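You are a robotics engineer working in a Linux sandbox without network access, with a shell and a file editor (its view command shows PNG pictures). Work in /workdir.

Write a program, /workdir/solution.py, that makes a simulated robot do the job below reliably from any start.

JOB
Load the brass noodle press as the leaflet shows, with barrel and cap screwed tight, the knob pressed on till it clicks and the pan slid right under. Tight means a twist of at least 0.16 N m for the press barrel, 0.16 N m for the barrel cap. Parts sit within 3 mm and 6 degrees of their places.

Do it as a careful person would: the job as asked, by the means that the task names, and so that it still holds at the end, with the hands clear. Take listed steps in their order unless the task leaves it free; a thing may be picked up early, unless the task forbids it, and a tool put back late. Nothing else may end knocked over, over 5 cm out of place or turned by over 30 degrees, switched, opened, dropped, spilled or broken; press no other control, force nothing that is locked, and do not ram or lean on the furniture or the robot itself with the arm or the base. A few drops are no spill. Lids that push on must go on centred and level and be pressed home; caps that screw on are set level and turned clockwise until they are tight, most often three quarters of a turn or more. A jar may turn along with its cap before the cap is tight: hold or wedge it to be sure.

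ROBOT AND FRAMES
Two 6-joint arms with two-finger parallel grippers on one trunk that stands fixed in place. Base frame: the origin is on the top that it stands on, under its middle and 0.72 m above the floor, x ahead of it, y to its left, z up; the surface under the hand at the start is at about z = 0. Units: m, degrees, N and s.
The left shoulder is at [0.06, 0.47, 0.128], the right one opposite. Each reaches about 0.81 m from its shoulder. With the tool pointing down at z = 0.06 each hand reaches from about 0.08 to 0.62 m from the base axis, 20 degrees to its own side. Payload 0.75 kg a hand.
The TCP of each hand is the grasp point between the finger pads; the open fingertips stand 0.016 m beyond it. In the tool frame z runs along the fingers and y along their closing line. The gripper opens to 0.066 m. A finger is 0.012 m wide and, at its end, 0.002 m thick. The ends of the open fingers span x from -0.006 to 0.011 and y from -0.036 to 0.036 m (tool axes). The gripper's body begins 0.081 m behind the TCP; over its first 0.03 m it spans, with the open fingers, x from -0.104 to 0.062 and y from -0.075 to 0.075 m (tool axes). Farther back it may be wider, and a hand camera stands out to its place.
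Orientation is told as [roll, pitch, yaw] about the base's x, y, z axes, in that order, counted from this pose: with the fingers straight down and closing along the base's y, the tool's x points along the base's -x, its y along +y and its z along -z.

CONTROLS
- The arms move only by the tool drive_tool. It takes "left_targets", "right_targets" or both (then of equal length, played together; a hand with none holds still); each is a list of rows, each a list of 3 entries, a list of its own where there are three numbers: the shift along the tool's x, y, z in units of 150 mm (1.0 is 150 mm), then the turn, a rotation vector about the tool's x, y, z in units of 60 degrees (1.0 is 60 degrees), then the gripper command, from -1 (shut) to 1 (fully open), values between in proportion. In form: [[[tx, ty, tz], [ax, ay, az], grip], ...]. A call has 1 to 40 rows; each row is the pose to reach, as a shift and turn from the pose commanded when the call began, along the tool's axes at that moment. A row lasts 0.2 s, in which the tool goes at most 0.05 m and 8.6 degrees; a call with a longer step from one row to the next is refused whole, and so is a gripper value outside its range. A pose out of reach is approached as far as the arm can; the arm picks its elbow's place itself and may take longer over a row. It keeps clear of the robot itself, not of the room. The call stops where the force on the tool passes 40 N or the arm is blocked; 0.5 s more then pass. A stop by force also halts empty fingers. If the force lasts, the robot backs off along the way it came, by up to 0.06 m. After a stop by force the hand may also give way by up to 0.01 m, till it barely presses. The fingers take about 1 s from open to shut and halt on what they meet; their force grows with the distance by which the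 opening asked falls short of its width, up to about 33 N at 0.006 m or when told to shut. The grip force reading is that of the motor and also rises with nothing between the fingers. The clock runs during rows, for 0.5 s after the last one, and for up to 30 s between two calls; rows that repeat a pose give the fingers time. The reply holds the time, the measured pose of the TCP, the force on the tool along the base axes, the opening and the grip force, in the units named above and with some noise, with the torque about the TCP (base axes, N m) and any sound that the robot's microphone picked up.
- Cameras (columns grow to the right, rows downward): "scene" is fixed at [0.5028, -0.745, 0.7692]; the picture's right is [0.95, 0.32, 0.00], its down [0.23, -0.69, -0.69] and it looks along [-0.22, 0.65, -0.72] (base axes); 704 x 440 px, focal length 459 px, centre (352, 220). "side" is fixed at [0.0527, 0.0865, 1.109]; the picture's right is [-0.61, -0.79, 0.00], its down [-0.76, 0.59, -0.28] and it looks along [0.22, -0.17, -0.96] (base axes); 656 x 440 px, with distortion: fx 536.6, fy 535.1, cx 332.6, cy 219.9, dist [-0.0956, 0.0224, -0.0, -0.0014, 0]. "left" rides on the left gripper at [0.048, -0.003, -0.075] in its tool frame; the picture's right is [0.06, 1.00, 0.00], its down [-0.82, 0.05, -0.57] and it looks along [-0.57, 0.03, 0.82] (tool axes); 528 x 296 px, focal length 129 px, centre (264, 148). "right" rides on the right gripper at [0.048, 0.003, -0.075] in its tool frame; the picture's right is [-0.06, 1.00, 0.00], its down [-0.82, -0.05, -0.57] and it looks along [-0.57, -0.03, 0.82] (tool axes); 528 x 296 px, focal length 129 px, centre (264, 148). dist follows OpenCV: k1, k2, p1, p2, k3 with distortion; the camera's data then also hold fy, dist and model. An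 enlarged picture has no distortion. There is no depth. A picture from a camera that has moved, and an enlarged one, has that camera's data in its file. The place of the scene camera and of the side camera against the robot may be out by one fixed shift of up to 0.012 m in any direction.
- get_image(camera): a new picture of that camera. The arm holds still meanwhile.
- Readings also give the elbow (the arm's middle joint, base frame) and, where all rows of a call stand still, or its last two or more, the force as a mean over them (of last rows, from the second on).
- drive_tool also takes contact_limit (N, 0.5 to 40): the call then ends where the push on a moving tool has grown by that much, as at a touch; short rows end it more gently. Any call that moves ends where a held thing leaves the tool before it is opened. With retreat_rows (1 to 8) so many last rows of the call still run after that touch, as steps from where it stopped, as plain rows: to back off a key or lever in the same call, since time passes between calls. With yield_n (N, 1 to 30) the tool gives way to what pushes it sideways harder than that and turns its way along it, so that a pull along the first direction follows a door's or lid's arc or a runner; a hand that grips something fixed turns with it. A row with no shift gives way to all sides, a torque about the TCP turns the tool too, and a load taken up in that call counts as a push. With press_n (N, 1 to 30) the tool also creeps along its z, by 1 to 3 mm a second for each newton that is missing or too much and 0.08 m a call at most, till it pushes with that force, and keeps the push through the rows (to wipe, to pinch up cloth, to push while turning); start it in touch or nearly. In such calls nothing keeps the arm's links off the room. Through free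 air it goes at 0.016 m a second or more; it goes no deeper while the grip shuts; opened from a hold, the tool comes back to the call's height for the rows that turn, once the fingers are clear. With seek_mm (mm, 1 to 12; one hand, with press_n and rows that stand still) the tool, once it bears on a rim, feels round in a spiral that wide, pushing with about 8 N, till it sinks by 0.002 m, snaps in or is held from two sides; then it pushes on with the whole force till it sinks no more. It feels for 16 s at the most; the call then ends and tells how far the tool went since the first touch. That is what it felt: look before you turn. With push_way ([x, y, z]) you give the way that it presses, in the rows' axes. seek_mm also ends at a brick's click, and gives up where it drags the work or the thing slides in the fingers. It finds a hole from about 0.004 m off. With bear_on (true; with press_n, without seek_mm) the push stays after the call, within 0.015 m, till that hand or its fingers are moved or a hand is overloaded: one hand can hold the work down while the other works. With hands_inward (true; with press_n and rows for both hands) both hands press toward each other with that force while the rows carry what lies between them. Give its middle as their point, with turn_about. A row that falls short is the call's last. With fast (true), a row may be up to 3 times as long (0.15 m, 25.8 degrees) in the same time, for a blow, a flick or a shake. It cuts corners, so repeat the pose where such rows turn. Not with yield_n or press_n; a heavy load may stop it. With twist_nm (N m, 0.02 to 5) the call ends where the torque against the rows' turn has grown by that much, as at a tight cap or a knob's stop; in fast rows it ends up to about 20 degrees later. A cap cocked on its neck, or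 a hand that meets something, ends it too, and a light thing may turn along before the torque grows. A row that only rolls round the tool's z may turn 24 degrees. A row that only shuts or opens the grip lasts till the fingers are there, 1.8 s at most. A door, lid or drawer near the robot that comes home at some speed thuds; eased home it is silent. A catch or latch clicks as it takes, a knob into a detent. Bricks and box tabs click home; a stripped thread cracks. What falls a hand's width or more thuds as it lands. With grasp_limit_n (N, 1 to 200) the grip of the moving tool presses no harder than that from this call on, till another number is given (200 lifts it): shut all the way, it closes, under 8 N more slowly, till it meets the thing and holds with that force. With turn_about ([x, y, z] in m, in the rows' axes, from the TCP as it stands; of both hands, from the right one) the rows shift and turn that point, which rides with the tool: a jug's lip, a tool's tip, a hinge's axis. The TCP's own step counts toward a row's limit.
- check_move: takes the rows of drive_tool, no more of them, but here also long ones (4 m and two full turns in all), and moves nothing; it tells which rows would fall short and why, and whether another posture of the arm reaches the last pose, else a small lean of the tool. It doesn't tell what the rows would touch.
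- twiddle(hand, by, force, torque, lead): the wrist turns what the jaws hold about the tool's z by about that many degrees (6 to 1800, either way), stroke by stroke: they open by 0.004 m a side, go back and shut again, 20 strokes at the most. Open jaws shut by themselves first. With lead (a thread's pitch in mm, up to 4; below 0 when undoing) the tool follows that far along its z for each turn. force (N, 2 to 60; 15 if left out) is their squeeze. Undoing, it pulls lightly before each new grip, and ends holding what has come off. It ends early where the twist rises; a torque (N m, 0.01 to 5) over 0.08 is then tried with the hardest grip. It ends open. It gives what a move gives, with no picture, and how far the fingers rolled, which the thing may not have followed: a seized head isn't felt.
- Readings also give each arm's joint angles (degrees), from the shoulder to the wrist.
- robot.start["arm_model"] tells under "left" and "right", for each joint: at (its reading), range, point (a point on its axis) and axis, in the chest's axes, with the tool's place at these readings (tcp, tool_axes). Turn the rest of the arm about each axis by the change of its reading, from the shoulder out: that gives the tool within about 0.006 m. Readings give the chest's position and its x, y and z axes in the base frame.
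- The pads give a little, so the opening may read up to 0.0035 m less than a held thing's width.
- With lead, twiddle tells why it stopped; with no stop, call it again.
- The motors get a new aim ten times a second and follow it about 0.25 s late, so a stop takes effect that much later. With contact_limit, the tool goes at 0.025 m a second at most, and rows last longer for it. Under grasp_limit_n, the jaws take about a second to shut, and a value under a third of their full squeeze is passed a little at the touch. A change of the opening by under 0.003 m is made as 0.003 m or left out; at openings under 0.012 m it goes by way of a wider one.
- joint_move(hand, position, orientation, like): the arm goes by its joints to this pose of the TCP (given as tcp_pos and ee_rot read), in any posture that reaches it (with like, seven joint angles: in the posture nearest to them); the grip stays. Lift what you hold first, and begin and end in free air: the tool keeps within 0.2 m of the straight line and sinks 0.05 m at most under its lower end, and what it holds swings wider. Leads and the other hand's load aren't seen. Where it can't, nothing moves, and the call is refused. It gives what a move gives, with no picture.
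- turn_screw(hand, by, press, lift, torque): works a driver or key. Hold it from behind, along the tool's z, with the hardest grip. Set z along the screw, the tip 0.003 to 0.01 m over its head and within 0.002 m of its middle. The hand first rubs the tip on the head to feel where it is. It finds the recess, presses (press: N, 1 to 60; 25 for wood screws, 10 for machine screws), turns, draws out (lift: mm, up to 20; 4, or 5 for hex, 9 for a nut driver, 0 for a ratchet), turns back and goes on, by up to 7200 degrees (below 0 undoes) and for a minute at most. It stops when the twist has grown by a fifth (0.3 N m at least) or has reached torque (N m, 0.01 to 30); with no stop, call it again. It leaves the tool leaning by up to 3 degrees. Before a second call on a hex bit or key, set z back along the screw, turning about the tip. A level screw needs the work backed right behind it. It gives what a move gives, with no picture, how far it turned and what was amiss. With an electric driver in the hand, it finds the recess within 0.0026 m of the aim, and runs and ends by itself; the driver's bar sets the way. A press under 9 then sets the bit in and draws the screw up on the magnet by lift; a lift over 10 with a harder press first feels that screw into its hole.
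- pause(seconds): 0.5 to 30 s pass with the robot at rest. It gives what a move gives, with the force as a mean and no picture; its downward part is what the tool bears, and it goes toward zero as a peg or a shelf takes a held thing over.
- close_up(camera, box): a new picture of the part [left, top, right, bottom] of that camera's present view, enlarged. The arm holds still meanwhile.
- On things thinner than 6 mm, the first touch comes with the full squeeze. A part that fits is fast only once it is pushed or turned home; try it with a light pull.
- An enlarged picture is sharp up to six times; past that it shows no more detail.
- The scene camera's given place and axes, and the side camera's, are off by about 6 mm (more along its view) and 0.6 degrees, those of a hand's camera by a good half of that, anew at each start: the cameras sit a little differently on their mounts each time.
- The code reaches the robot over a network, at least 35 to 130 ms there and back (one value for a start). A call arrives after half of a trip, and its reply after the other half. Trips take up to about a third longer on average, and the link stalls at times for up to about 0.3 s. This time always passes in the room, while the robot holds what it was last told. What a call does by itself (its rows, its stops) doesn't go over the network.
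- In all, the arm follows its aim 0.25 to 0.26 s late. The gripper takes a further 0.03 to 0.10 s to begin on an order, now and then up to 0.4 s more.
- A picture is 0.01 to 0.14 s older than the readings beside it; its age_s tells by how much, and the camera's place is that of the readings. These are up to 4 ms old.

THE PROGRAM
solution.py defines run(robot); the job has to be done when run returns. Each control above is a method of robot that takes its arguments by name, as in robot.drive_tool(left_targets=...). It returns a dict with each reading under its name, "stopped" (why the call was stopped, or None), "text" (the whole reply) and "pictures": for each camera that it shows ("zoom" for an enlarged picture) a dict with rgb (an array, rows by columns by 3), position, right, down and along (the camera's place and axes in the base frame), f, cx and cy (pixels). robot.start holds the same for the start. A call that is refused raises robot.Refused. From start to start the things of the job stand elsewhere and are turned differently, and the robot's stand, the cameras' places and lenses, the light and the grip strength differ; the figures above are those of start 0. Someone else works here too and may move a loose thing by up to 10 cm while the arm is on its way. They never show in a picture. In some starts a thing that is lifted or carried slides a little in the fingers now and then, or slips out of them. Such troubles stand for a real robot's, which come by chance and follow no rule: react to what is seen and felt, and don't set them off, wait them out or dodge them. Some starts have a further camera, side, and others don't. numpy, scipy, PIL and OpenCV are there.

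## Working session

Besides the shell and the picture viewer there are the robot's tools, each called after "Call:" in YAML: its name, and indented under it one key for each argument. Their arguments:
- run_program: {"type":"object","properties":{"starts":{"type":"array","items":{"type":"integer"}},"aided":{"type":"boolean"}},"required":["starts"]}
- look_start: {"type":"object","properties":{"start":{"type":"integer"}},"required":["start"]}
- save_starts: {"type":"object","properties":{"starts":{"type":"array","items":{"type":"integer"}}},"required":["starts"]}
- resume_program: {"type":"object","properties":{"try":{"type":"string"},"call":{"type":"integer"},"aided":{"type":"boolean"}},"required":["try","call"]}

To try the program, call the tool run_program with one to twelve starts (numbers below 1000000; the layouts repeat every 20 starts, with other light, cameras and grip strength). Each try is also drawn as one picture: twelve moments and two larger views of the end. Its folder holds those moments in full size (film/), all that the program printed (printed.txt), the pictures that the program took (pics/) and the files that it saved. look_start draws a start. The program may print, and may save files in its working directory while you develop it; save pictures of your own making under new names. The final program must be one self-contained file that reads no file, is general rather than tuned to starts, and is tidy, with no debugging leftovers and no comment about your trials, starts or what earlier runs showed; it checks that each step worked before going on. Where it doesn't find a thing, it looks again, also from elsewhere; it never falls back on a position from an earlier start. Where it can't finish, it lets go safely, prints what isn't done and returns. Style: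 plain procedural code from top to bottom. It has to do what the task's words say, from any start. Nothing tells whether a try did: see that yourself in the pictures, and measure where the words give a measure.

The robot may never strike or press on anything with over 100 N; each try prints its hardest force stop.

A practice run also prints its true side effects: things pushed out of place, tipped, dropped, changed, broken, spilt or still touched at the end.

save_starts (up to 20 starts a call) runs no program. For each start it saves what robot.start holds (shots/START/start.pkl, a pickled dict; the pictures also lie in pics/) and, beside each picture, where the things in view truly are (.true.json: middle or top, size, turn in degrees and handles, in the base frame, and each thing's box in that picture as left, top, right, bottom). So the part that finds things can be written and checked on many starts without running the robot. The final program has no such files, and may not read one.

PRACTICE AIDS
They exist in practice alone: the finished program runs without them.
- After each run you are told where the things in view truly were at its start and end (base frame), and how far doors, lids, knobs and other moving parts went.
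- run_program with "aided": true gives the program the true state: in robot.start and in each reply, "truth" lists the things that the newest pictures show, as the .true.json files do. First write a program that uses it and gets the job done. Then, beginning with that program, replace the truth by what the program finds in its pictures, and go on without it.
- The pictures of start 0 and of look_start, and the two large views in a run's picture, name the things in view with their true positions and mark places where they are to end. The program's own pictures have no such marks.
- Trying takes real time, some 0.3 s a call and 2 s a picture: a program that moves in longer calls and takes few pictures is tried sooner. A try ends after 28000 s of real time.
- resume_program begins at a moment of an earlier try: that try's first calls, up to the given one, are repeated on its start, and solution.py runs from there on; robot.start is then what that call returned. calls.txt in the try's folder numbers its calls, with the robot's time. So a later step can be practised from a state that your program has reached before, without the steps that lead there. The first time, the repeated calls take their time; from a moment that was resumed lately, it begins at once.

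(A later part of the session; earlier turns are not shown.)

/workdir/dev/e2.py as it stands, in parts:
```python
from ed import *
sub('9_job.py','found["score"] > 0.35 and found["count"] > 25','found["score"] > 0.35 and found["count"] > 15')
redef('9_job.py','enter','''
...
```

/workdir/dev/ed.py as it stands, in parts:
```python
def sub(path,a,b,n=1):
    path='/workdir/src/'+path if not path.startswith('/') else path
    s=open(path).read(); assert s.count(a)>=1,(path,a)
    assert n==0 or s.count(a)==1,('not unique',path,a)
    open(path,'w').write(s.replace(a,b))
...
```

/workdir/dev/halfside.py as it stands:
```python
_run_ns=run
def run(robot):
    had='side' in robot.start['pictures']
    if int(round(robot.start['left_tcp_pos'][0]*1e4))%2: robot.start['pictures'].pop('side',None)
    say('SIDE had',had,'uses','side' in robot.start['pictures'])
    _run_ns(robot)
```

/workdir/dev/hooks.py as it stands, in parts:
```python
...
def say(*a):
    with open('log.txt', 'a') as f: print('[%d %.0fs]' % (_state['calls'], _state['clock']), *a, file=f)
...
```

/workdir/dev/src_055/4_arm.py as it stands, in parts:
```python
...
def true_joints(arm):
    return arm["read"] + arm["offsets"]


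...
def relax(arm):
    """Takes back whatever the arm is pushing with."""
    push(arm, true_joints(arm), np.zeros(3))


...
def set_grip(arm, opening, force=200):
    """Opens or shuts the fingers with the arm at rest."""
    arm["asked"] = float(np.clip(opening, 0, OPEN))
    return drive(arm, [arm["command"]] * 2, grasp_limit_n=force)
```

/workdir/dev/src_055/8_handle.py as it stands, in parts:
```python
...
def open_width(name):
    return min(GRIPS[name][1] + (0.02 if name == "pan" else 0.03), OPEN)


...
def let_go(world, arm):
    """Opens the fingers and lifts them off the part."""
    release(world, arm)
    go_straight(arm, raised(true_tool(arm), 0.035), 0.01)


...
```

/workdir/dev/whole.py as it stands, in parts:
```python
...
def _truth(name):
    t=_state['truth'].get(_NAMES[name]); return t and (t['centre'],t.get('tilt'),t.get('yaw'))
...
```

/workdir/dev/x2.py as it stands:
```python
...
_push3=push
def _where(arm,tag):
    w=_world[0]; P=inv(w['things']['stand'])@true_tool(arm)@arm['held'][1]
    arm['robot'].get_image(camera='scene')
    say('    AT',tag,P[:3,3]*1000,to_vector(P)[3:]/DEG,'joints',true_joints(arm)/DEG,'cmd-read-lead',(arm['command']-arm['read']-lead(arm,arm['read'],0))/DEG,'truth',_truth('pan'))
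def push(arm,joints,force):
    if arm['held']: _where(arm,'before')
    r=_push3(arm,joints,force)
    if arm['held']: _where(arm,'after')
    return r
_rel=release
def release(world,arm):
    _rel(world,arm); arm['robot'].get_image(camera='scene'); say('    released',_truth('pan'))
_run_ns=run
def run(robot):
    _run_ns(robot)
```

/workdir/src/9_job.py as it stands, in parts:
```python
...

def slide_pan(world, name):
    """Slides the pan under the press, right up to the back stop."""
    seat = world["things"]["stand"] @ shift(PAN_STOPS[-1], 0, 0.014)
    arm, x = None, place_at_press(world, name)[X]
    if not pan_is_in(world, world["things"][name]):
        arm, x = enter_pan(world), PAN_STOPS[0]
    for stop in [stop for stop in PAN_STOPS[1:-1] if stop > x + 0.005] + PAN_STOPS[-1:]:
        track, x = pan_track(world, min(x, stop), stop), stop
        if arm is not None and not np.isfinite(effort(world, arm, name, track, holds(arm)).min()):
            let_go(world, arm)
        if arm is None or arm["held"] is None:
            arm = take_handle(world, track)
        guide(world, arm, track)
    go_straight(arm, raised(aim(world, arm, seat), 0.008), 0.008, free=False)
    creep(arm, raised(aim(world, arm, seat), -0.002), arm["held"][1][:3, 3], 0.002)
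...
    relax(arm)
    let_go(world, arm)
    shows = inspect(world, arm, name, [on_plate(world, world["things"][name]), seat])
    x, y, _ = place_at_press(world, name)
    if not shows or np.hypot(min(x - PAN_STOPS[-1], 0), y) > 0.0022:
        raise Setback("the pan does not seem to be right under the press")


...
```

```bash
cd /workdir && grep -v " fit \|  AT " runs/060_start105/log.txt | sed -E 's/ +/ /g' | cut -c1-200 | grep -v creep; echo; sed -n '/===== knob/,/GRASP knob/p' runs/057_start109/log.txt | grep -v " fit work" | sed -E 's/ +/ /g' | cut -c1-220
```

```text
[585 577s] ===== knob cpu 2
[586 582s] PLAN knob left 23 29.999999999999996 None 1.1s
[607 603s] GRASP knob left opening 39.9 est [-248.82 -125.07 16.15] truth ([0.081, -0.125, 0.016], 0, -9.0) tilt 30
[624 622s] ROD tip [ 0.17 0.63 226.03] lean 0.2 truth ([0.33, 0.001, 0.182], 1, 101.0)
[627 622s] AIM knob views 3 est [ 1.36 -0.91 255.43] 3.0 true [ 1. 0. 257.] 3 rod [ -0. 1. 182.]
[632 625s] AIM knob views 3 est [ 0.33 2.42 249.02] 1.1 true [ -0. 4. 251.] 1 rod [ -0. 1. 182.]
[645 634s] AIM knob views 3 est [ -0.19 1.42 237.72] 0.2 true [ -0. 2. 238.] 1 rod [ -0. 1. 182.]
[649 636s] AIM knob views 3 est [ 0.11 0.77 257.61] 0.8 true [ -1. 2. 260.] 1 rod [ -0. 1. 182.]
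[655 639s] AIM knob views 3 est [ -0.35 0.51 247.82] 1.3 true [ -1. 2. 250.] 1 rod [ -0. 1. 182.]
[665 645s] AIM knob views 3 est [ -0.29 1.02 232.79] 1.9 true [ -0. 1. 233.] 1 rod [ -0. 1. 182.]
[667 647s] push [ 0 0 -14] read [4.6, -7.3, 13.7] None z 249.6
[670 648s] push [ 0 0 -18] read [7.5, -10.8, 19.4] None z 249.4
[673 649s] push [ 0 0 -22] read [6.5, -10.0, 22.1] None z 248.5
[676 650s] <drive_tool> heard: snap keys=['heard']
[676 650s] push [ 0 0 -26] read [10.7, -18.5, 29.7] snap z 247.4
[679 651s] push [0. 0. 0.] read [0.0, -1.1, 1.0] None z 247.4
[682 653s] released ([0.392, -0.352, 0.02], 0, 32.0)
[684 656s] push [0. 0. 0.] read [1.2, 0.9, 0.1] None z 184.0
[688 664s] DONE knob truth ([0.33, 0.0, 0.23], 0, 18.0)
[688 664s] checkpoint knob
[688 664s] ===== pan cpu 12
[689 670s] PLAN pan right 15 -29.999999999999996 None 0.3s
[708 684s] GRASP pan right opening 13.4 est [ 63.21 -354.14 17.94] truth ([0.391, -0.353, 0.02], 0, 31.0) tilt 2
[713 698s] AIM pan views 2 est [-131.83 -4.56 69.39] 0.4 true [-131. -3. 72.] 1 rod 
[720 702s] AIM pan views 2 est [-136.47 1.86 51.12] 0.9 true [-135. 3. 54.] 1 rod 
[723 703s] AIM pan views 2 est [-131.51 2.43 44.23] 0.7 true [-131. 4. 47.] 1 rod 
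[740 716s] push [0. 0. 0.] read [-1.2, -1.8, -1.9] None z 59.4
[744 718s] AIM pan views 2 est [-132.08 2.84 41.35] 0.4 true [-131. 4. 44.] 2 rod 
[748 720s] AIM pan views 2 est [-135.2 -3.34 43.73] 0.8 true [-134. -2. 47.] 2 rod 
[763 730s] AIM pan views 2 est [-85.14 1.71 41. ] 1.0 true [-85. 2. 43.] 2 rod 
[774 740s] released ([0.277, 0.0, 0.034], 0, -90.0)
[795 756s] GRASP pan right opening 13.4 est [-54.04 -1.2 32.38] truth ([0.277, -0.001, 0.034], 0, -89.0) tilt 16
[797 756s] AIM pan views 2 est [-52.39 -0.08 32.42] 0.9 true [-53. -1. 34.] 0 rod 
[805 761s] AIM pan views 2 est [-28.66 -1.34 33.56] 0.5 true [-30. -2. 35.] 1 rod 
[808 762s] AIM pan views 2 est [-27.71 -0.54 41.97] 0.1 true [-29. -1. 44.] 1 rod 
[819 771s] push [ 2.5 -0.01 0. ] read [-4.7, 3.4, -3.6] None z 48.0
[822 772s] push [0. 0. 0.] read [1.1, 6.1, -1.8] None z 48.0
[825 774s] released ([0.299, -0.001, 0.034], 0, -91.0)
[828 775s] INSPECT pan True [-5.31 -1.52 14.11] 0.0 truth ([0.299, -0.001, 0.034], 0, -91.0)
[828 775s] PRINT Setback: the pan does not seem to be right under the press.
[829 777s] push [0. 0. 0.] read [0.1, 4.0, -1.3] None z 86.0
[836 792s] INSPECT pan True [-5.92 -1.82 13.87] 0.0 truth ([0.299, -0.001, 0.034], 0, -91.0)
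[855 812s] GRASP pan right opening 13.4 est [-30.85 -2.33 32.78] truth ([0.299, -0.002, 0.034], 0, -90.0) tilt 14
[857 812s] AIM pan views 2 est [-28.93 -1.95 33.9 ] 2.4 true [-31. -2. 34.] 0 rod 
[865 817s] AIM pan views 2 est [-28.48 -1.35 34.39] 0.5 true [-30. -2. 35.] 0 rod 
[868 818s] AIM pan views 2 est [-27.19 -0.41 38.36] 0.4 true [-28. -1. 38.] 0 rod 
[880 828s] push [ 2.5 -0.01 0. ] read [-6.8, 0.7, -0.7] None z 47.9
[883 829s] push [0. 0. 0.] read [0.4, -0.2, -3.8] None z 48.1
[886 830s] released ([0.302, 0.001, 0.034], 0, -90.0)
[889 832s] INSPECT pan True [-3.41 0.35 14.13] 0.0 truth ([0.302, 0.001, 0.034], 0, -90.0)
[889 832s] DONE pan truth ([0.302, 0.001, 0.034], 0, -90.0)
[889 832s] checkpoint pan
[890 839s] PRINT The press is loaded.
[890 839s] END cpu 29

[614 616s] ===== knob cpu 84
[615 620s] PLAN knob right 22 22.5 None 0.5s
[617 624s] fit knob 0.89 n128 moved [-0.84 -0.05 -0.81] [-0.24 0.03 1.12] sd [0.13 0.4 0.65 0.4 0.43 4.55]
[617 624s] fit knob 0.91 n128 moved [ 0.67 0.16 -0.69] [-0.24 0.04 -0.82] sd [0.14 0.44 0.7 0.4 0.43 4.35]
[619 626s] fit knob 0.92 n235 moved [-0.84 -0.76 -0.05] [-0.33 0.03 -0.5 ] sd [0.05 0.12 0.19 0.25 0.32 2.02]
[623 629s] creep [-0.45 0.62 14.45] -> [ 0.34 -0.25 0.29] rot [-0.05 0.44 0.14] in 4 elbow 143
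[624 629s] fit knob 0.93 n250 moved [-0.02 -0.36 0.29] [-0.11 -0. -1.38] sd [0.05 0.11 0.15 0.22 0.27 1.89]
[628 632s] <drive_tool> right hand out of reach, approached as far as the arm can: row 1 (row 1: the arm would meet the robot's body; short by 0.004 m and 0.0 degrees) keys=[]
[628 632s] RESYNC right [ 0.01 1.42 0.93 -0.31 -1.43 0.64] [0.2 1. 2.1] at [ 193.52 -363.65 46.43] ['take', 'reach_round', 'creep', 'creep', 'steer', 'steer', 'drive', 'drive']
[629 633s] <drive_tool> right hand out of reach, approached as far as the arm can: row 1 (row 1: the arm would meet the robot's body; short by 0.007 m and 1.0 degrees) keys=[]
[629 633s] RESYNC right [-0.01 1.22 0.62 -0.19 -0.99 0.37] [-0.6 0.3 4. ] at [ 193.42 -363.75 46.43] ['take', 'reach_round', 'creep', 'creep', 'steer', 'steer', 'drive', 'drive']
[630 634s] <drive_tool> right hand out of reach, approached as far as the arm can: row 1 (row 1: the arm would meet the robot's body; short by 0.007 m and 1.0 degrees) keys=[]
[630 634s] RESYNC right [ 0.03 1.2 0.61 -0.18 -0.97 0.39] [1.4 0.8 2.8] at [ 193.42 -363.95 46.33] ['take', 'reach_round', 'creep', 'creep', 'steer', 'steer', 'drive', 'drive']
[631 635s] <drive_tool> right hand out of reach, approached as far as the arm can: row 1 (row 1: the arm would meet the robot's body; short by 0.007 m and 1.0 degrees) keys=[]
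[631 635s] RESYNC right [ 0.05 1.13 0.67 -0.25 -1.03 0.43] [0.2 0.5 3.1] at [ 193.33 -363.96 46.22] ['take', 'reach_round', 'creep', 'creep', 'steer', 'steer', 'drive', 'drive']
[632 636s] <drive_tool> right hand out of reach, approached as far as the arm can: row 1 (row 1: the arm would meet the robot's body; short by 0.006 m and 1.0 degrees) keys=[]
[632 636s] RESYNC right [-0.01 1.2 0.61 -0.19 -1. 0.37] [0.6 1.2 2.8] at [ 193.23 -364.06 46.12] ['take', 'reach_round', 'creep', 'creep', 'steer', 'steer', 'drive', 'drive']
[633 636s] <drive_tool> right hand out of reach, approached as far as the arm can: row 1 (row 1: the arm would meet the robot's body; short by 0.007 m and 1.0 degrees) keys=[]
[633 636s] RESYNC right [ 0.01 1.17 0.61 -0.19 -0.98 0.38] [0.2 0.8 2.8] at [ 193.23 -364.16 45.92] ['take', 'reach_round', 'creep', 'creep', 'steer', 'steer', 'drive', 'drive']
[634 637s] <drive_tool> right hand out of reach, approached as far as the arm can: row 1 (row 1: the arm would meet the robot's body; short by 0.007 m and 1.0 degrees) keys=[]
[634 637s] RESYNC right [-0.01 1.21 0.62 -0.2 -1.04 0.38] [0. 0.7 1.7] at [ 193.13 -364.26 45.92] ['take', 'reach_round', 'creep', 'creep', 'steer', 'steer', 'drive', 'drive']
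[635 638s] <drive_tool> right hand out of reach, approached as far as the arm can: row 1 (row 1: the arm would meet the robot's body; short by 0.007 m and 1.0 degrees) keys=[]
[635 638s] RESYNC right [-0.04 1.11 0.65 -0.15 -1.08 0.31] [0.8 0.1 2.1] at [ 193.12 -364.36 45.81] ['take', 'reach_round', 'creep', 'creep', 'steer', 'steer', 'drive', 'drive']
[636 639s] <drive_tool> right hand out of reach, approached as far as the arm can: row 1 (row 1: the arm would meet the robot's body; short by 0.006 m and 1.0 degrees) keys=[]
[636 639s] RESYNC right [-0.04 1.22 0.59 -0.17 -1.05 0.44] [-0.4 0.8 2.4] at [ 193.02 -364.46 45.81] ['take', 'reach_round', 'creep', 'creep', 'steer', 'steer', 'drive', 'drive']
[636 639s] creep [ 0.35 0.07 21.11] -> [-0.73 -0.5 6.64] rot [-0.07 0.72 1.89] in 12 elbow 144
[637 639s] fit knob 0.94 n250 moved [-0.03 0.03 0.03] [ 0.06 0.01 -0.15] sd [0.05 0.1 0.12 0.22 0.23 1.91]
[638 640s] <drive_tool> right hand out of reach, approached as far as the arm can: row 1 (row 1: the arm would meet the robot's body; short by 0.007 m and 1.0 degrees) keys=[]
[638 640s] RESYNC right [-0. 1.23 0.66 -0.22 -1.15 0.43] [0.5 1. 0.6] at [ 193.02 -364.46 45.71] ['take', 'reach_round', 'creep', 'creep', 'steer', 'steer', 'drive', 'drive']
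[639 640s] <drive_tool> right hand out of reach, approached as far as the arm can: row 1 (row 1: the arm would meet the robot's body; short by 0.007 m and 1.0 degrees) keys=[]
[639 640s] RESYNC right [-0.01 1.26 0.64 -0.22 -1.17 0.43] [0.2 1.4 0.2] at [ 192.92 -364.56 45.71] ['take', 'reach_round', 'creep', 'creep', 'steer', 'steer', 'drive', 'drive']
[640 641s] <drive_tool> right hand out of reach, approached as far as the arm can: row 1 (row 1: the arm would meet the robot's body; short by 0.007 m and 1.0 degrees) keys=[]
[640 641s] RESYNC right [ 0.01 1.23 0.64 -0.22 -1.17 0.46] [0.8 0.8 1.9] at [ 192.92 -364.66 45.61] ['take', 'reach_round', 'creep', 'creep', 'steer', 'steer', 'drive', 'drive']
[641 642s] <drive_tool> right hand out of reach, approached as far as the arm can: row 1 (row 1: the arm would meet the robot's body; short by 0.007 m and 1.0 degrees) keys=[]
[641 642s] RESYNC right [-0. 1.22 0.66 -0.23 -1.2 0.45] [0.2 0.4 0.6] at [ 192.92 -364.66 45.61] ['take', 'reach_round', 'creep', 'creep', 'steer', 'steer', 'drive', 'drive']
[642 643s] <drive_tool> right hand out of reach, approached as far as the arm can: row 1 (row 1: the arm would meet the robot's body; short by 0.007 m and 1.0 degrees) keys=[]
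[642 643s] RESYNC right [ 0.05 1.23 0.63 -0.2 -1.17 0.48] [-0.1 0.9 -0.7] at [ 193.02 -364.86 45.51] ['take', 'reach_round', 'creep', 'creep', 'steer', 'steer', 'drive', 'drive']
[642 643s] creep [-0.71 -0.51 14.6 ] -> [-0.7 -0.91 14.3 ] rot [-0.13 0.7 2.04] in 5 elbow 145
[642 643s] PRINT Setback: the fingers do not get round the knob.
[643 644s] push [0. 0. 0.] read [0.3, 0.4, 0.6] None z 45.4
[667 673s] SURVEY {'knob': ([195.0, -363.0, 16.0], 0)} stand [336.74 -47.86]
[667 673s] PLAN knob right 22 22.5 None 0.5s
[669 682s] fit knob 0.91 n124 moved [-0.91 -0.86 -0.86] [-0.2 0.03 -0.46] sd [0.14 0.44 0.69 0.4 0.43 4.52]
[669 682s] fit knob 0.91 n123 moved [ 0.61 -0.75 -0.88] [-0.2 0.02 -0.21] sd [0.14 0.42 0.67 0.4 0.44 4.6 ]
[671 684s] fit knob 0.92 n222 moved [-0.54 -0.78 0.55] [-0.36 0.04 -2.7 ] sd [0.05 0.13 0.2 0.26 0.33 2.16]
[674 686s] creep [-0.33 1.27 14.03] -> [0.04 0.17 0.35] rot [0.01 0.33 3. ] in 3 elbow 143
[675 686s] fit knob 0.95 n232 moved [-0. -0.08 -0. ] [-0.12 -0.02 -0.3 ] sd [0.05 0.12 0.17 0.24 0.29 2.11]
[680 690s] creep [ 0.04 0.2 21.43] -> [ 0.56 -0.42 0.35] rot [0.16 0.39 3.29] in 5 elbow 145
[681 690s] fit knob 0.95 n252 moved [-0.24 -0.24 0.26] [-0.14 -0.01 -0.25] sd [0.05 0.14 0.14 0.24 0.25 2.1 ]
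[687 695s] RESYNC right [ 0.01 2.2 1.14 0.27 -2.48 0.66] [0.7 0.9 2.9] at [ 193.98 -363.95 35.45] ['take', 'reach_round', 'creep', 'creep', 'steer', 'steer', 'drive', 'drive']
[688 696s] <drive_tool> right hand out of reach, approached as far as the arm can: row 1 (row 1: the arm would meet the robot's body; short by 0.005 m and 1.0 degrees) keys=[]
[688 696s] RESYNC right [ 0.01 0.74 0.5 -0.05 -0.56 0.13] [-0.2 0.3 3.1] at [ 193.88 -364.06 35.33] ['take', 'reach_round', 'creep', 'creep', 'steer', 'steer', 'drive', 'drive']
[689 697s] <drive_tool> right hand out of reach, approached as far as the arm can: row 1 (row 1: the arm would meet the robot's body; short by 0.005 m and 1.0 degrees) keys=[]
[689 697s] RESYNC right [ 0.01 0.84 0.43 -0.02 -0.47 0.14] [0.4 1. 2.6] at [ 193.88 -364.16 35.23] ['take', 'reach_round', 'creep', 'creep', 'steer', 'steer', 'drive', 'drive']
[690 697s] <drive_tool> right hand out of reach, approached as far as the arm can: row 1 (row 1: the arm would meet the robot's body; short by 0.005 m and 1.0 degrees) keys=[]
[690 697s] RESYNC right [-0.01 0.85 0.42 -0.03 -0.48 0.12] [ 0.4 -0.2 2.5] at [ 193.78 -364.26 35.13] ['take', 'reach_round', 'creep', 'creep', 'steer', 'steer', 'drive', 'drive']
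[691 698s] <drive_tool> right hand out of reach, approached as far as the arm can: row 1 (row 1: the arm would meet the robot's body; short by 0.005 m and 1.0 degrees) keys=[]
[691 698s] RESYNC right [-0.01 0.87 0.42 -0.04 -0.52 0.14] [-0.2 0.7 3.1] at [ 193.68 -364.36 35.13] ['take', 'reach_round', 'creep', 'creep', 'steer', 'steer', 'drive', 'drive']
[692 699s] <drive_tool> right hand out of reach, approached as far as the arm can: row 1 (row 1: the arm would meet the robot's body; short by 0.005 m and 1.0 degrees) keys=[]
[692 699s] RESYNC right [ 0. 0.82 0.44 -0.03 -0.5 0.14] [ 0.2 -0.1 1.7] at [ 193.68 -364.36 35.03] ['take', 'reach_round', 'creep', 'creep', 'steer', 'steer', 'drive', 'drive']
[692 699s] creep [ 0.8 -0.23 8.09] -> [ 0.12 -0.46 3.74] rot [0.09 0.57 3.44] in 11 elbow 145
[692 699s] PRINT Setback: the fingers do not get round the knob.
[693 700s] push [0. 0. 0.] read [0.1, -0.3, 2.2] None z 34.9
[717 723s] SURVEY {'knob': ([195.0, -364.0, 16.0], 0)} stand [336.74 -47.86]
[717 723s] PLAN knob right 22 22.5 None 0.5s
[719 733s] fit knob 0.91 n111 moved [-1.19 -0.2 -0.73] [-0.06 0.07 6.46] sd [0.58 0.26 0.9 0.44 0.42 3.14]
[719 733s] fit knob 0.91 n111 moved [-0.68 1.23 -0.94] [-0.05 0.07 -4.92] sd [0.55 0.25 0.86 0.44 0.42 3.8 ]
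[721 734s] fit knob 0.92 n195 moved [-1.91 0.48 -0.71] [-0.07 0.31 -1.95] sd [0.15 0.07 0.23 0.35 0.29 2.61]
[725 737s] creep [ 2.18 0.17 15.62] -> [ 0.11 -0.07 -0.28] rot [-0.03 0.3 2.02] in 4 elbow 141
[726 737s] fit knob 0.94 n215 moved [-0.52 0.25 0.18] [0.01 0.19 0.35] sd [0.14 0.06 0.18 0.31 0.27 2.38]
[731 741s] creep [ 0.55 -0.31 20.59] -> [-0.01 -0.27 0.52] rot [-0.08 0.09 1.79] in 5 elbow 143
[732 741s] fit knob 0.97 n236 moved [ 0.33 -0.16 0.81] [ 0.02 0.27 -1.45] sd [0.14 0.06 0.14 0.26 0.25 2.17]
[736 744s] creep [-0.45 -0.09 7.71] -> [-0.23 0.14 -0.71] rot [-0.03 -0.21 3.11] in 4 elbow 144
[737 746s] GRASP knob right opening 40.3 est [-148.2 -313.63 15.21] truth ([0.186, -0.364, 0.016], 0, 64.0) tilt 23
```

```bash
cd /workdir && grep -v " fit " runs/060_start105/log.txt | sed -E 's/ +/ /g' | cut -c1-250 | sed -n '/^\[805/,$p' | grep -v "GRASP\|elbow 7[0-9]" | head -40
```

```text
[805 761s] AIM pan views 2 est [-28.66 -1.34 33.56] 0.5 true [-30. -2. 35.] 1 rod 
[808 762s] AIM pan views 2 est [-27.71 -0.54 41.97] 0.1 true [-29. -1. 44.] 1 rod 
[817 770s] creep [-0.06 -0.47 9.94] -> [-0.19 0.61 2.02] rot [ 0.6 -0.82 0.17] in 9 elbow 83
[818 770s] AT before [-5.19 -0.66 13.12] [ 0.53 -1.05 0.08] joints [ 76.36 30.18 83.07 -19.38 62.79 -93.98] cmd-read-lead [-0.1 1.33 0.02 0.08 -0.41 0.09] truth ([0.301, -0.001, 0.035], 2, -91.0)
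[819 771s] push [ 2.5 -0.01 0. ] read [-4.7, 3.4, -3.6] None z 48.0
[820 771s] AT after [-4.68 -0.69 13.83] [ 0.03 -1.92 0.76] joints [ 76.7 30.21 83.35 -20.45 62.79 -93.88] cmd-read-lead [-1.9 -0.04 -0.33 -1.44 -0.07 -0.1 ] truth ([0.301, -0.001, 0.035], 2, -90.0)
[821 771s] AT before [-4.68 -0.69 13.83] [ 0.03 -1.92 0.76] joints [ 76.7 30.21 83.35 -20.45 62.79 -93.88] cmd-read-lead [-1.9 -0.04 -0.33 -1.44 -0.07 -0.1 ] truth ([0.301, -0.001, 0.035], 2, -90.0)
[822 772s] push [0. 0. 0.] read [1.1, 6.1, -1.8] None z 48.0
[823 772s] AT after [-4.78 -1.24 14.16] [ 0.03 -2.12 0.97] joints [ 76.77 30. 83.76 -20.7 62.55 -93.84] cmd-read-lead [-0.07 0.21 -0.41 0.25 0.24 -0.04] truth ([0.301, -0.002, 0.035], 3, -90.0)
[825 774s] released ([0.299, -0.001, 0.034], 0, -91.0)
[828 775s] INSPECT pan True [-5.31 -1.52 14.11] 0.0 truth ([0.299, -0.001, 0.034], 0, -91.0)
[828 775s] PRINT Setback: the pan does not seem to be right under the press.
[829 777s] push [0. 0. 0.] read [0.1, 4.0, -1.3] None z 86.0
[836 792s] INSPECT pan True [-5.92 -1.82 13.87] 0.0 truth ([0.299, -0.001, 0.034], 0, -91.0)
[849 808s] creep [ 0.26 -0.23 22.8 ] -> [ 0.15 0.08 -0.11] rot [ 0.27 1.64 -0.18] in 6 elbow 80
[854 811s] creep [0.17 0.13 8.54] -> [-0.12 -0.26 -0.47] rot [ 0.66 1.87 -0.64] in 4 elbow 81
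[857 812s] AIM pan views 2 est [-28.93 -1.95 33.9 ] 2.4 true [-31. -2. 34.] 0 rod 
[865 817s] AIM pan views 2 est [-28.48 -1.35 34.39] 0.5 true [-30. -2. 35.] 0 rod 
[868 818s] AIM pan views 2 est [-27.19 -0.41 38.36] 0.4 true [-28. -1. 38.] 0 rod 
[878 826s] creep [ 0.46 -0.61 6.31] -> [0.04 1.03 0.86] rot [ 0.27 0.14 -0.07] in 10 elbow 81
[879 826s] AT before [-4.92 -0.55 11.63] [ 0.19 0.03 -0.15] joints [ 73.48 31.09 80.51 -11.35 64.58 -101.21] cmd-read-lead [-0.01 0.86 0.57 -0.01 -0.45 0.5 ] truth ([0.301, 0.0, 0.034], 0, -90.0)
[880 828s] push [ 2.5 -0.01 0. ] read [-6.8, 0.7, -0.7] None z 47.9
[881 828s] AT after [-3.91 -0.11 13.72] [-0.12 -0.96 0.31] joints [ 73.83 31.06 80.59 -12.49 64.6 -100.89] cmd-read-lead [-1.92 0.02 -0.14 -1.45 -0.18 -0.32] truth ([0.302, 0.001, 0.035], 0, -90.0)
[882 828s] AT before [-3.91 -0.11 13.72] [-0.12 -0.96 0.31] joints [ 73.83 31.06 80.59 -12.49 64.6 -100.89] cmd-read-lead [-1.92 0.02 -0.14 -1.45 -0.18 -0.32] truth ([0.302, 0.001, 0.035], 0, -90.0)
[883 829s] push [0. 0. 0.] read [0.4, -0.2, -3.8] None z 48.1
[884 829s] AT after [-3.95 0.01 13.99] [-0.12 -1.06 0.31] joints [ 73.89 31.05 80.59 -12.6 64.59 -100.79] cmd-read-lead [-0.05 0.01 -0. 0.11 0.01 -0.1 ] truth ([0.302, 0.001, 0.035], 0, -90.0)
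[886 830s] released ([0.302, 0.001, 0.034], 0, -90.0)
[889 832s] INSPECT pan True [-3.41 0.35 14.13] 0.0 truth ([0.302, 0.001, 0.034], 0, -90.0)
[889 832s] DONE pan truth ([0.302, 0.001, 0.034], 0, -90.0)
[889 832s] checkpoint pan
[890 839s] PRINT The press is loaded.
[890 839s] END cpu 29
```

```bash
cd /workdir/dev && python3 - <<'EOF'
from ed import *
sub('9_job.py','''    push(arm, true_joints(arm), 2.5 * seat[:3, X])
    relax(arm)
    let_go(world, arm)
''','''    push_home(arm, seat[:3, X])
    let_go(world, arm)
''')
sub('9_job.py','''def slide_pan(world, name):''','''def push_home(arm, way):
    """Lets the held pan settle flat on the plate, takes it again and pushes it lightly against the back stop."""
    relax(arm)
    set_grip(arm, open_width("pan"))
    set_grip(arm, 0)
    push(arm, true_joints(arm), 3 * way)
    relax(arm)


def slide_pan(world, name):''')
s=open('x2.py').read().replace("_RESUME='/workdir/runs/057_start105/ck_cap.pkl'\n","").replace("if arm['held']:","if arm['held'] and arm['held'][0]=='pan':")
s=s.replace("    _rel(world,arm); arm['robot'].get_image(camera='scene'); say('    released',_truth('pan'))","    n=arm['held'][0]; _rel(world,arm)\n    if n=='pan': arm['robot'].get_image(camera='scene'); say('    released',_truth('pan'))")
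s=s[:s.index('_run_ns=run')]
open('x2.py','w').write(s)
EOF
cat x2.py; cd /workdir; ./build.sh dev/dbg.py dev/whole.py dev/x2.py dev/halfside.py
```

```text
_push3=push
def _where(arm,tag):
    w=_world[0]; P=inv(w['things']['stand'])@true_tool(arm)@arm['held'][1]
    arm['robot'].get_image(camera='scene')
    say('    AT',tag,P[:3,3]*1000,to_vector(P)[3:]/DEG,'joints',true_joints(arm)/DEG,'cmd-read-lead',(arm['command']-arm['read']-lead(arm,arm['read'],0))/DEG,'truth',_truth('pan'))
def push(arm,joints,force):
    if arm['held'] and arm['held'][0]=='pan': _where(arm,'before')
    r=_push3(arm,joints,force)
    if arm['held'] and arm['held'][0]=='pan': _where(arm,'after')
    return r
_rel=release
def release(world,arm):
    n=arm['held'][0]; _rel(world,arm)
    if n=='pan': arm['robot'].get_image(camera='scene'); say('    released',_truth('pan'))
```

Call:
run_program:
  starts: [120,121,122,125,126,127,132,133,134,135,137,139]
  aided: true

```text
start 120: the program ran to its end; ended at 871 s after 870 calls; force stops 0; side effects: none; picture: runs/061_start120/film.png
truly, at the start (base frame, m): die cup middle [0.118, -0.005, 0.009], turned 62.0 degrees; pandan dough middle [0.218, 0.289, 0.023], turned 11.0 degrees; piston middle [0.164, -0.271, 0.044], turned 170.0 degrees; catch pan middle [0.469, -0.33, 0.02], turned 157.0 degrees; press barrel middle [0.478, 0.2, 0.026], turned 30.0 degrees; barrel cap middle [0.316, -0.121, 0.009], turned -36.0 degrees; push knob middle [0.478, -0.156, 0.016], turned -50.0 degrees; flat dough saucer middle [0.29, 0.35, 0.003], turned -90.0 degrees; leaflet middle [0.681, 0.077, 0.133], turned -86.0 degrees
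truly, at the end (base frame, m): die cup middle [0.38, 0.05, 0.099], turned 100.0 degrees; pandan dough middle [0.38, 0.05, 0.116], turned 1.0 degrees; piston middle [0.38, 0.05, 0.182], turned -110.0 degrees; catch pan middle [0.352, 0.049, 0.034], turned -90.0 degrees; press barrel middle [0.38, 0.05, 0.13], turned 60.0 degrees; barrel cap middle [0.38, 0.05, 0.169], turned 41.0 degrees; push knob middle [0.38, 0.05, 0.23], turned 10.0 degrees; flat dough saucer middle [0.29, 0.35, 0.003], turned -90.0 degrees
The press is loaded.

start 121: the program ran to its end; ended at 1253 s after 1072 calls; force stops 0; side effects: none; picture: runs/061_start121/film.png
truly, at the start (base frame, m): die cup middle [0.183, 0.201, 0.009], turned 157.0 degrees; pandan dough middle [0.039, -0.082, 0.023], turned -102.0 degrees; piston middle [0.124, 0.083, 0.044], turned 42.0 degrees; catch pan middle [0.332, -0.373, 0.02], turned 180.0 degrees; press barrel middle [0.311, 0.057, 0.026], turned 93.0 degrees; barrel cap middle [0.024, -0.2, 0.009], turned 178.0 degrees; push knob middle [0.14, -0.241, 0.016], turned 57.0 degrees; leaflet middle [0.479, -0.05, 0.133], turned -87.0 degrees; flat dough saucer middle [0.09, 0.25, 0.003], turned -90.0 degrees; colander middle [0.47, 0.39, 0.063], turned -82.0 degrees
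truly, at the end (base frame, m): die cup middle [0.18, -0.05, 0.099], turned 143.0 degrees; pandan dough middle [0.18, -0.05, 0.116], turned -110.0 degrees; piston middle [0.18, -0.05, 0.182], turned 38.0 degrees; catch pan middle [0.093, -0.053, 0.034], turned -89.0 degrees; press barrel middle [0.18, -0.05, 0.13], turned 136.0 degrees; barrel cap middle [0.18, -0.05, 0.169], turned 157.0 degrees; push knob middle [0.18, -0.05, 0.23], turned 61.0 degrees; colander middle [0.47, 0.39, 0.063], turned -82.0 degrees; flat dough saucer middle [0.09, 0.25, 0.003], turned -90.0 degrees
Setback: the fingers do not get round the pan.
Setback: the fingers do not get round the pan.
Setback: the fingers do not get round the pan.
Setback: the fingers do not get round the pan.
Setback: the fingers do not get round the pan.
Setback: the fingers do not get round the pan.
Setback: the fingers do not get round the pan.
Setback: the fingers do not get round the pan.
Stopping: the pan could not be fitted. Not fitted: pan

start 122: the program ran to its end; ended at 816 s after 793 calls; force stops 0; side effects: none; picture: runs/061_start122/film.png
truly, at the start (base frame, m): die cup middle [0.16, 0.015, 0.009], turned -82.0 degrees; pandan dough middle [0.336, 0.281, 0.023], turned 105.0 degrees; piston middle [0.132, -0.195, 0.044], turned 1.0 degrees; catch pan middle [0.414, -0.344, 0.02], turned 8.0 degrees; press barrel middle [0.321, 0.178, 0.026], turned 78.0 degrees; barrel cap middle [0.217, -0.149, 0.009], turned -159.0 degrees; push knob middle [0.334, -0.193, 0.016], turned 24.0 degrees; leaflet middle [0.565, 0.0, 0.133], turned -91.0 degrees; flat dough saucer middle [0.24, 0.3, 0.003], turned -90.0 degrees
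truly, at the end (base frame, m): die cup middle [0.33, 0.0, 0.099], turned -109.0 degrees; pandan dough middle [0.33, 0.0, 0.116], turned 83.0 degrees; piston middle [0.331, 0.0, 0.182], turned -13.0 degrees; catch pan middle [0.302, 0.0, 0.034], turned -90.0 degrees; press barrel middle [0.33, 0.0, 0.13], turned 5.0 degrees; barrel cap middle [0.33, 0.0, 0.169], turned -143.0 degrees; push knob middle [0.331, 0.0, 0.23], turned 12.0 degrees; flat dough saucer middle [0.24, 0.3, 0.003], turned -90.0 degrees
The press is loaded.

start 125: the program ran to its end; ended at 873 s after 847 calls; force stops 0; side effects: none; picture: runs/061_start125/film.png
truly, at the start (base frame, m): die cup middle [0.144, 0.06, 0.009], turned 175.0 degrees; pandan dough middle [0.186, 0.117, 0.023], turned -20.0 degrees; piston middle [0.43, -0.194, 0.044], turned 68.0 degrees; catch pan middle [0.392, -0.352, 0.02], turned 32.0 degrees; press barrel middle [0.411, 0.233, 0.026], turned -74.0 degrees; barrel cap middle [0.321, -0.197, 0.009], turned 7.0 degrees; push knob middle [0.081, -0.124, 0.016], turned -8.0 degrees; flat dough saucer middle [0.24, 0.3, 0.003], turned -90.0 degrees; leaflet middle [0.6, 0.001, 0.133], turned -88.0 degrees
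truly, at the end (base frame, m): die cup middle [0.33, 0.0, 0.099], turned 150.0 degrees; pandan dough middle [0.331, 0.001, 0.116], turned -5.0 degrees; piston middle [0.33, 0.0, 0.182], turned 94.0 degrees; catch pan middle [0.302, 0.001, 0.034], turned -90.0 degrees; press barrel middle [0.33, 0.0, 0.13], turned 42.0 degrees; barrel cap middle [0.33, 0.0, 0.169], turned 101.0 degrees; push knob middle [0.33, 0.0, 0.23], turned 26.0 degrees; flat dough saucer middle [0.24, 0.3, 0.003], turned -90.0 degrees
The press is loaded.

start 126: the program ran to its end; ended at 975 s after 914 calls; force stops 0; side effects: none; picture: runs/061_start126/film.png
truly, at the start (base frame, m): die cup middle [0.166, -0.054, 0.009], turned -27.0 degrees; pandan dough middle [0.324, 0.391, 0.023], turned 179.0 degrees; piston middle [0.39, 0.116, 0.044], turned 139.0 degrees; catch pan middle [0.366, -0.282, 0.02], turned -136.0 degrees; press barrel middle [0.434, 0.204, 0.026], turned -18.0 degrees; barrel cap middle [0.403, -0.126, 0.009], turned 92.0 degrees; push knob middle [0.097, -0.246, 0.016], turned 90.0 degrees; flat dough saucer middle [0.24, 0.3, 0.003], turned -90.0 degrees; leaflet middle [0.621, 0.03, 0.133], turned -83.0 degrees
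truly, at the end (base frame, m): die cup middle [0.33, 0.0, 0.099], turned -42.0 degrees; pandan dough middle [0.33, -0.001, 0.116], turned 141.0 degrees; piston middle [0.33, 0.0, 0.182], turned 114.0 degrees; catch pan middle [0.302, 0.0, 0.034], turned -90.0 degrees; press barrel middle [0.33, 0.0, 0.13], turned 144.0 degrees; barrel cap middle [0.33, 0.0, 0.169], turned -34.0 degrees; push knob middle [0.33, 0.0, 0.23], turned 153.0 degrees; flat dough saucer middle [0.24, 0.3, 0.003], turned -90.0 degrees
Setback: the cap slipped out of the fingers.
Setback: the cap slipped out of the fingers.
The press is loaded.

start 127: the program ran to its end; ended at 991 s after 962 calls; force stops 0; side effects: none; picture: runs/061_start127/film.png
truly, at the start (base frame, m): die cup middle [0.148, -0.151, 0.009], turned -125.0 degrees; pandan dough middle [0.24, 0.078, 0.023], turned 64.0 degrees; piston middle [0.175, -0.064, 0.044], turned -32.0 degrees; catch pan middle [0.447, -0.434, 0.02], turned -23.0 degrees; press barrel middle [0.408, 0.14, 0.026], turned 132.0 degrees; barrel cap middle [0.258, -0.203, 0.009], turned -67.0 degrees; push knob middle [0.27, -0.327, 0.016], turned -129.0 degrees; flat dough saucer middle [0.24, 0.25, 0.003], turned -90.0 degrees; leaflet middle [0.615, -0.054, 0.133], turned -94.0 degrees
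truly, at the end (base frame, m): die cup middle [0.33, -0.05, 0.099], turned -135.0 degrees; pandan dough middle [0.33, -0.05, 0.116], turned 75.0 degrees; piston middle [0.331, -0.05, 0.182], turned -44.0 degrees; catch pan middle [0.302, -0.049, 0.034], turned -90.0 degrees; press barrel middle [0.33, -0.05, 0.13], turned 59.0 degrees; barrel cap middle [0.33, -0.05, 0.169], turned -127.0 degrees; push knob middle [0.331, -0.05, 0.23], turned -115.0 degrees; flat dough saucer middle [0.24, 0.25, 0.003], turned -90.0 degrees
Setback: the cap is not where it was.
Setback: the pan jams between the legs.
The press is loaded.

start 132: the program ran to its end; ended at 843 s after 860 calls; force stops 0; side effects: none; picture: runs/061_start132/film.png
truly, at the start (base frame, m): die cup middle [0.171, 0.182, 0.009], turned -61.0 degrees; pandan dough middle [0.213, 0.034, 0.023], turned 149.0 degrees; piston middle [0.336, -0.155, 0.044], turned -87.0 degrees; catch pan middle [0.363, -0.374, 0.02], turned 67.0 degrees; press barrel middle [0.309, 0.152, 0.026], turned 71.0 degrees; barrel cap middle [0.246, -0.145, 0.009], turned 123.0 degrees; push knob middle [0.165, -0.229, 0.016], turned 149.0 degrees; flat dough saucer middle [0.24, 0.3, 0.003], turned -90.0 degrees; leaflet middle [0.617, 0.041, 0.133], turned -85.0 degrees
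truly, at the end (base frame, m): die cup middle [0.33, 0.0, 0.099], turned -33.0 degrees; pandan dough middle [0.33, 0.0, 0.116], turned -158.0 degrees; piston middle [0.331, 0.0, 0.182], turned -77.0 degrees; catch pan middle [0.302, 0.0, 0.034], turned -90.0 degrees; press barrel middle [0.33, 0.0, 0.13], turned 51.0 degrees; barrel cap middle [0.33, 0.0, 0.169], turned 131.0 degrees; push knob middle [0.331, 0.0, 0.23], turned 99.0 degrees; flat dough saucer middle [0.24, 0.3, 0.003], turned -90.0 degrees
Setback: the die cup is not where it was.
The press is loaded.

start 133: the program ran to its end; ended at 836 s after 819 calls; force stops 0; side effects: none; picture: runs/061_start133/film.png
truly, at the start (base frame, m): die cup middle [0.226, 0.021, 0.009], turned -134.0 degrees; pandan dough middle [0.185, 0.101, 0.023], turned 113.0 degrees; piston middle [0.487, 0.059, 0.044], turned -10.0 degrees; catch pan middle [0.518, -0.329, 0.02], turned -4.0 degrees; press barrel middle [0.416, 0.193, 0.026], turned 0.0 degrees; barrel cap middle [0.24, -0.081, 0.009], turned -173.0 degrees; push knob middle [0.272, -0.176, 0.016], turned -76.0 degrees; flat dough saucer middle [0.29, 0.25, 0.003], turned -90.0 degrees; leaflet middle [0.684, -0.037, 0.133], turned -89.0 degrees
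truly, at the end (base frame, m): die cup middle [0.38, -0.05, 0.099], turned -148.0 degrees; pandan dough middle [0.381, -0.051, 0.116], turned 93.0 degrees; piston middle [0.38, -0.05, 0.182], turned -26.0 degrees; catch pan middle [0.352, -0.048, 0.034], turned -90.0 degrees; press barrel middle [0.38, -0.05, 0.13], turned 149.0 degrees; barrel cap middle [0.38, -0.05, 0.169], turned 93.0 degrees; push knob middle [0.38, -0.05, 0.23], turned -55.0 degrees; flat dough saucer middle [0.29, 0.25, 0.003], turned -90.0 degrees
The press is loaded.

start 134: the program ran to its end; ended at 849 s after 789 calls; force stops 0; side effects: none; picture: runs/061_start134/film.png
truly, at the start (base frame, m): die cup middle [0.274, 0.017, 0.009], turned 178.0 degrees; pandan dough middle [0.465, 0.083, 0.023], turned 20.0 degrees; piston middle [0.204, -0.125, 0.044], turned -91.0 degrees; catch pan middle [0.36, -0.297, 0.02], turned 25.0 degrees; press barrel middle [0.252, 0.11, 0.026], turned -99.0 degrees; barrel cap middle [0.208, -0.012, 0.009], turned 0.0 degrees; push knob middle [0.122, -0.194, 0.016], turned 68.0 degrees; flat dough saucer middle [0.29, 0.25, 0.003], turned -90.0 degrees; leaflet middle [0.658, -0.015, 0.133], turned -99.0 degrees
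truly, at the end (base frame, m): die cup middle [0.38, -0.05, 0.099], turned -113.0 degrees; pandan dough middle [0.38, -0.05, 0.116], turned -3.0 degrees; piston middle [0.38, -0.05, 0.182], turned -103.0 degrees; catch pan middle [0.352, -0.05, 0.034], turned -90.0 degrees; press barrel middle [0.38, -0.05, 0.13], turned 168.0 degrees; barrel cap middle [0.38, -0.05, 0.169], turned -58.0 degrees; push knob middle [0.38, -0.05, 0.23], turned 11.0 degrees; flat dough saucer middle [0.29, 0.25, 0.003], turned -90.0 degrees
Setback: the knob is not where it was.
The press is loaded.

start 135: the program ran to its end; ended at 845 s after 825 calls; force stops 0; side effects: none; picture: runs/061_start135/film.png
truly, at the start (base frame, m): die cup middle [0.175, -0.209, 0.009], turned 70.0 degrees; pandan dough middle [0.465, 0.039, 0.023], turned 88.0 degrees; piston middle [0.239, -0.025, 0.044], turned -68.0 degrees; catch pan middle [0.454, -0.351, 0.02], turned -6.0 degrees; press barrel middle [0.368, 0.134, 0.026], turned 117.0 degrees; barrel cap middle [0.368, -0.193, 0.009], turned -115.0 degrees; push knob middle [0.052, -0.241, 0.016], turned 31.0 degrees; flat dough saucer middle [0.29, 0.25, 0.003], turned -90.0 degrees; leaflet middle [0.606, -0.03, 0.133], turned -91.0 degrees
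truly, at the end (base frame, m): die cup middle [0.38, -0.049, 0.099], turned 67.0 degrees; pandan dough middle [0.381, -0.05, 0.116], turned 123.0 degrees; piston middle [0.38, -0.049, 0.182], turned -90.0 degrees; catch pan middle [0.352, -0.049, 0.034], turned -90.0 degrees; press barrel middle [0.38, -0.05, 0.13], turned 76.0 degrees; barrel cap middle [0.38, -0.05, 0.169], turned -112.0 degrees; push knob middle [0.38, -0.049, 0.23], turned -84.0 degrees; flat dough saucer middle [0.29, 0.25, 0.003], turned -90.0 degrees
The press is loaded.

start 137: the program ran to its end; ended at 830 s after 827 calls; force stops 0; side effects: none; picture: runs/061_start137/film.png
truly, at the start (base frame, m): die cup middle [0.223, -0.024, 0.009], turned 110.0 degrees; pandan dough middle [0.298, 0.063, 0.023], turned -41.0 degrees; piston middle [0.356, -0.229, 0.044], turned -149.0 degrees; catch pan middle [0.405, -0.398, 0.02], turned 19.0 degrees; press barrel middle [0.51, 0.113, 0.026], turned 38.0 degrees; barrel cap middle [0.235, -0.167, 0.009], turned -109.0 degrees; push knob middle [0.147, -0.158, 0.016], turned -67.0 degrees; flat dough saucer middle [0.29, 0.25, 0.003], turned -90.0 degrees; leaflet middle [0.672, -0.086, 0.133], turned -89.0 degrees
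truly, at the end (base frame, m): die cup middle [0.38, -0.05, 0.099], turned 101.0 degrees; pandan dough middle [0.38, -0.051, 0.116], turned -18.0 degrees; piston middle [0.38, -0.05, 0.182], turned -133.0 degrees; catch pan middle [0.352, -0.05, 0.034], turned -90.0 degrees; press barrel middle [0.38, -0.05, 0.13], turned 89.0 degrees; barrel cap middle [0.38, -0.05, 0.169], turned -142.0 degrees; push knob middle [0.38, -0.05, 0.23], turned -108.0 degrees; flat dough saucer middle [0.29, 0.25, 0.003], turned -90.0 degrees
Setback: the cap is not where it was.
The press is loaded.

start 139: the program ran to its end; ended at 838 s after 776 calls; force stops 0; side effects: none; picture: runs/061_start139/film.png
truly, at the start (base frame, m): die cup middle [0.423, 0.276, 0.009], turned 58.0 degrees; pandan dough middle [0.267, 0.191, 0.023], turned 31.0 degrees; piston middle [0.382, -0.132, 0.044], turned 103.0 degrees; catch pan middle [0.279, -0.416, 0.02], turned -9.0 degrees; press barrel middle [0.42, 0.07, 0.026], turned 96.0 degrees; barrel cap middle [0.171, -0.067, 0.009], turned 78.0 degrees; push knob middle [0.309, -0.223, 0.016], turned 0.0 degrees; flat dough saucer middle [0.24, 0.3, 0.003], turned -90.0 degrees; leaflet middle [0.621, 0.029, 0.133], turned -84.0 degrees
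truly, at the end (base frame, m): die cup middle [0.33, 0.0, 0.099], turned 20.0 degrees; pandan dough middle [0.329, 0.0, 0.116], turned 22.0 degrees; piston middle [0.33, 0.0, 0.182], turned 133.0 degrees; catch pan middle [0.301, -0.002, 0.034], turned -90.0 degrees; press barrel middle [0.33, 0.0, 0.13], turned 74.0 degrees; barrel cap middle [0.33, 0.0, 0.169], turned 32.0 degrees; push knob middle [0.331, 0.0, 0.23], turned 22.0 degrees; flat dough saucer middle [0.24, 0.3, 0.003], turned -90.0 degrees
The press is loaded.
```

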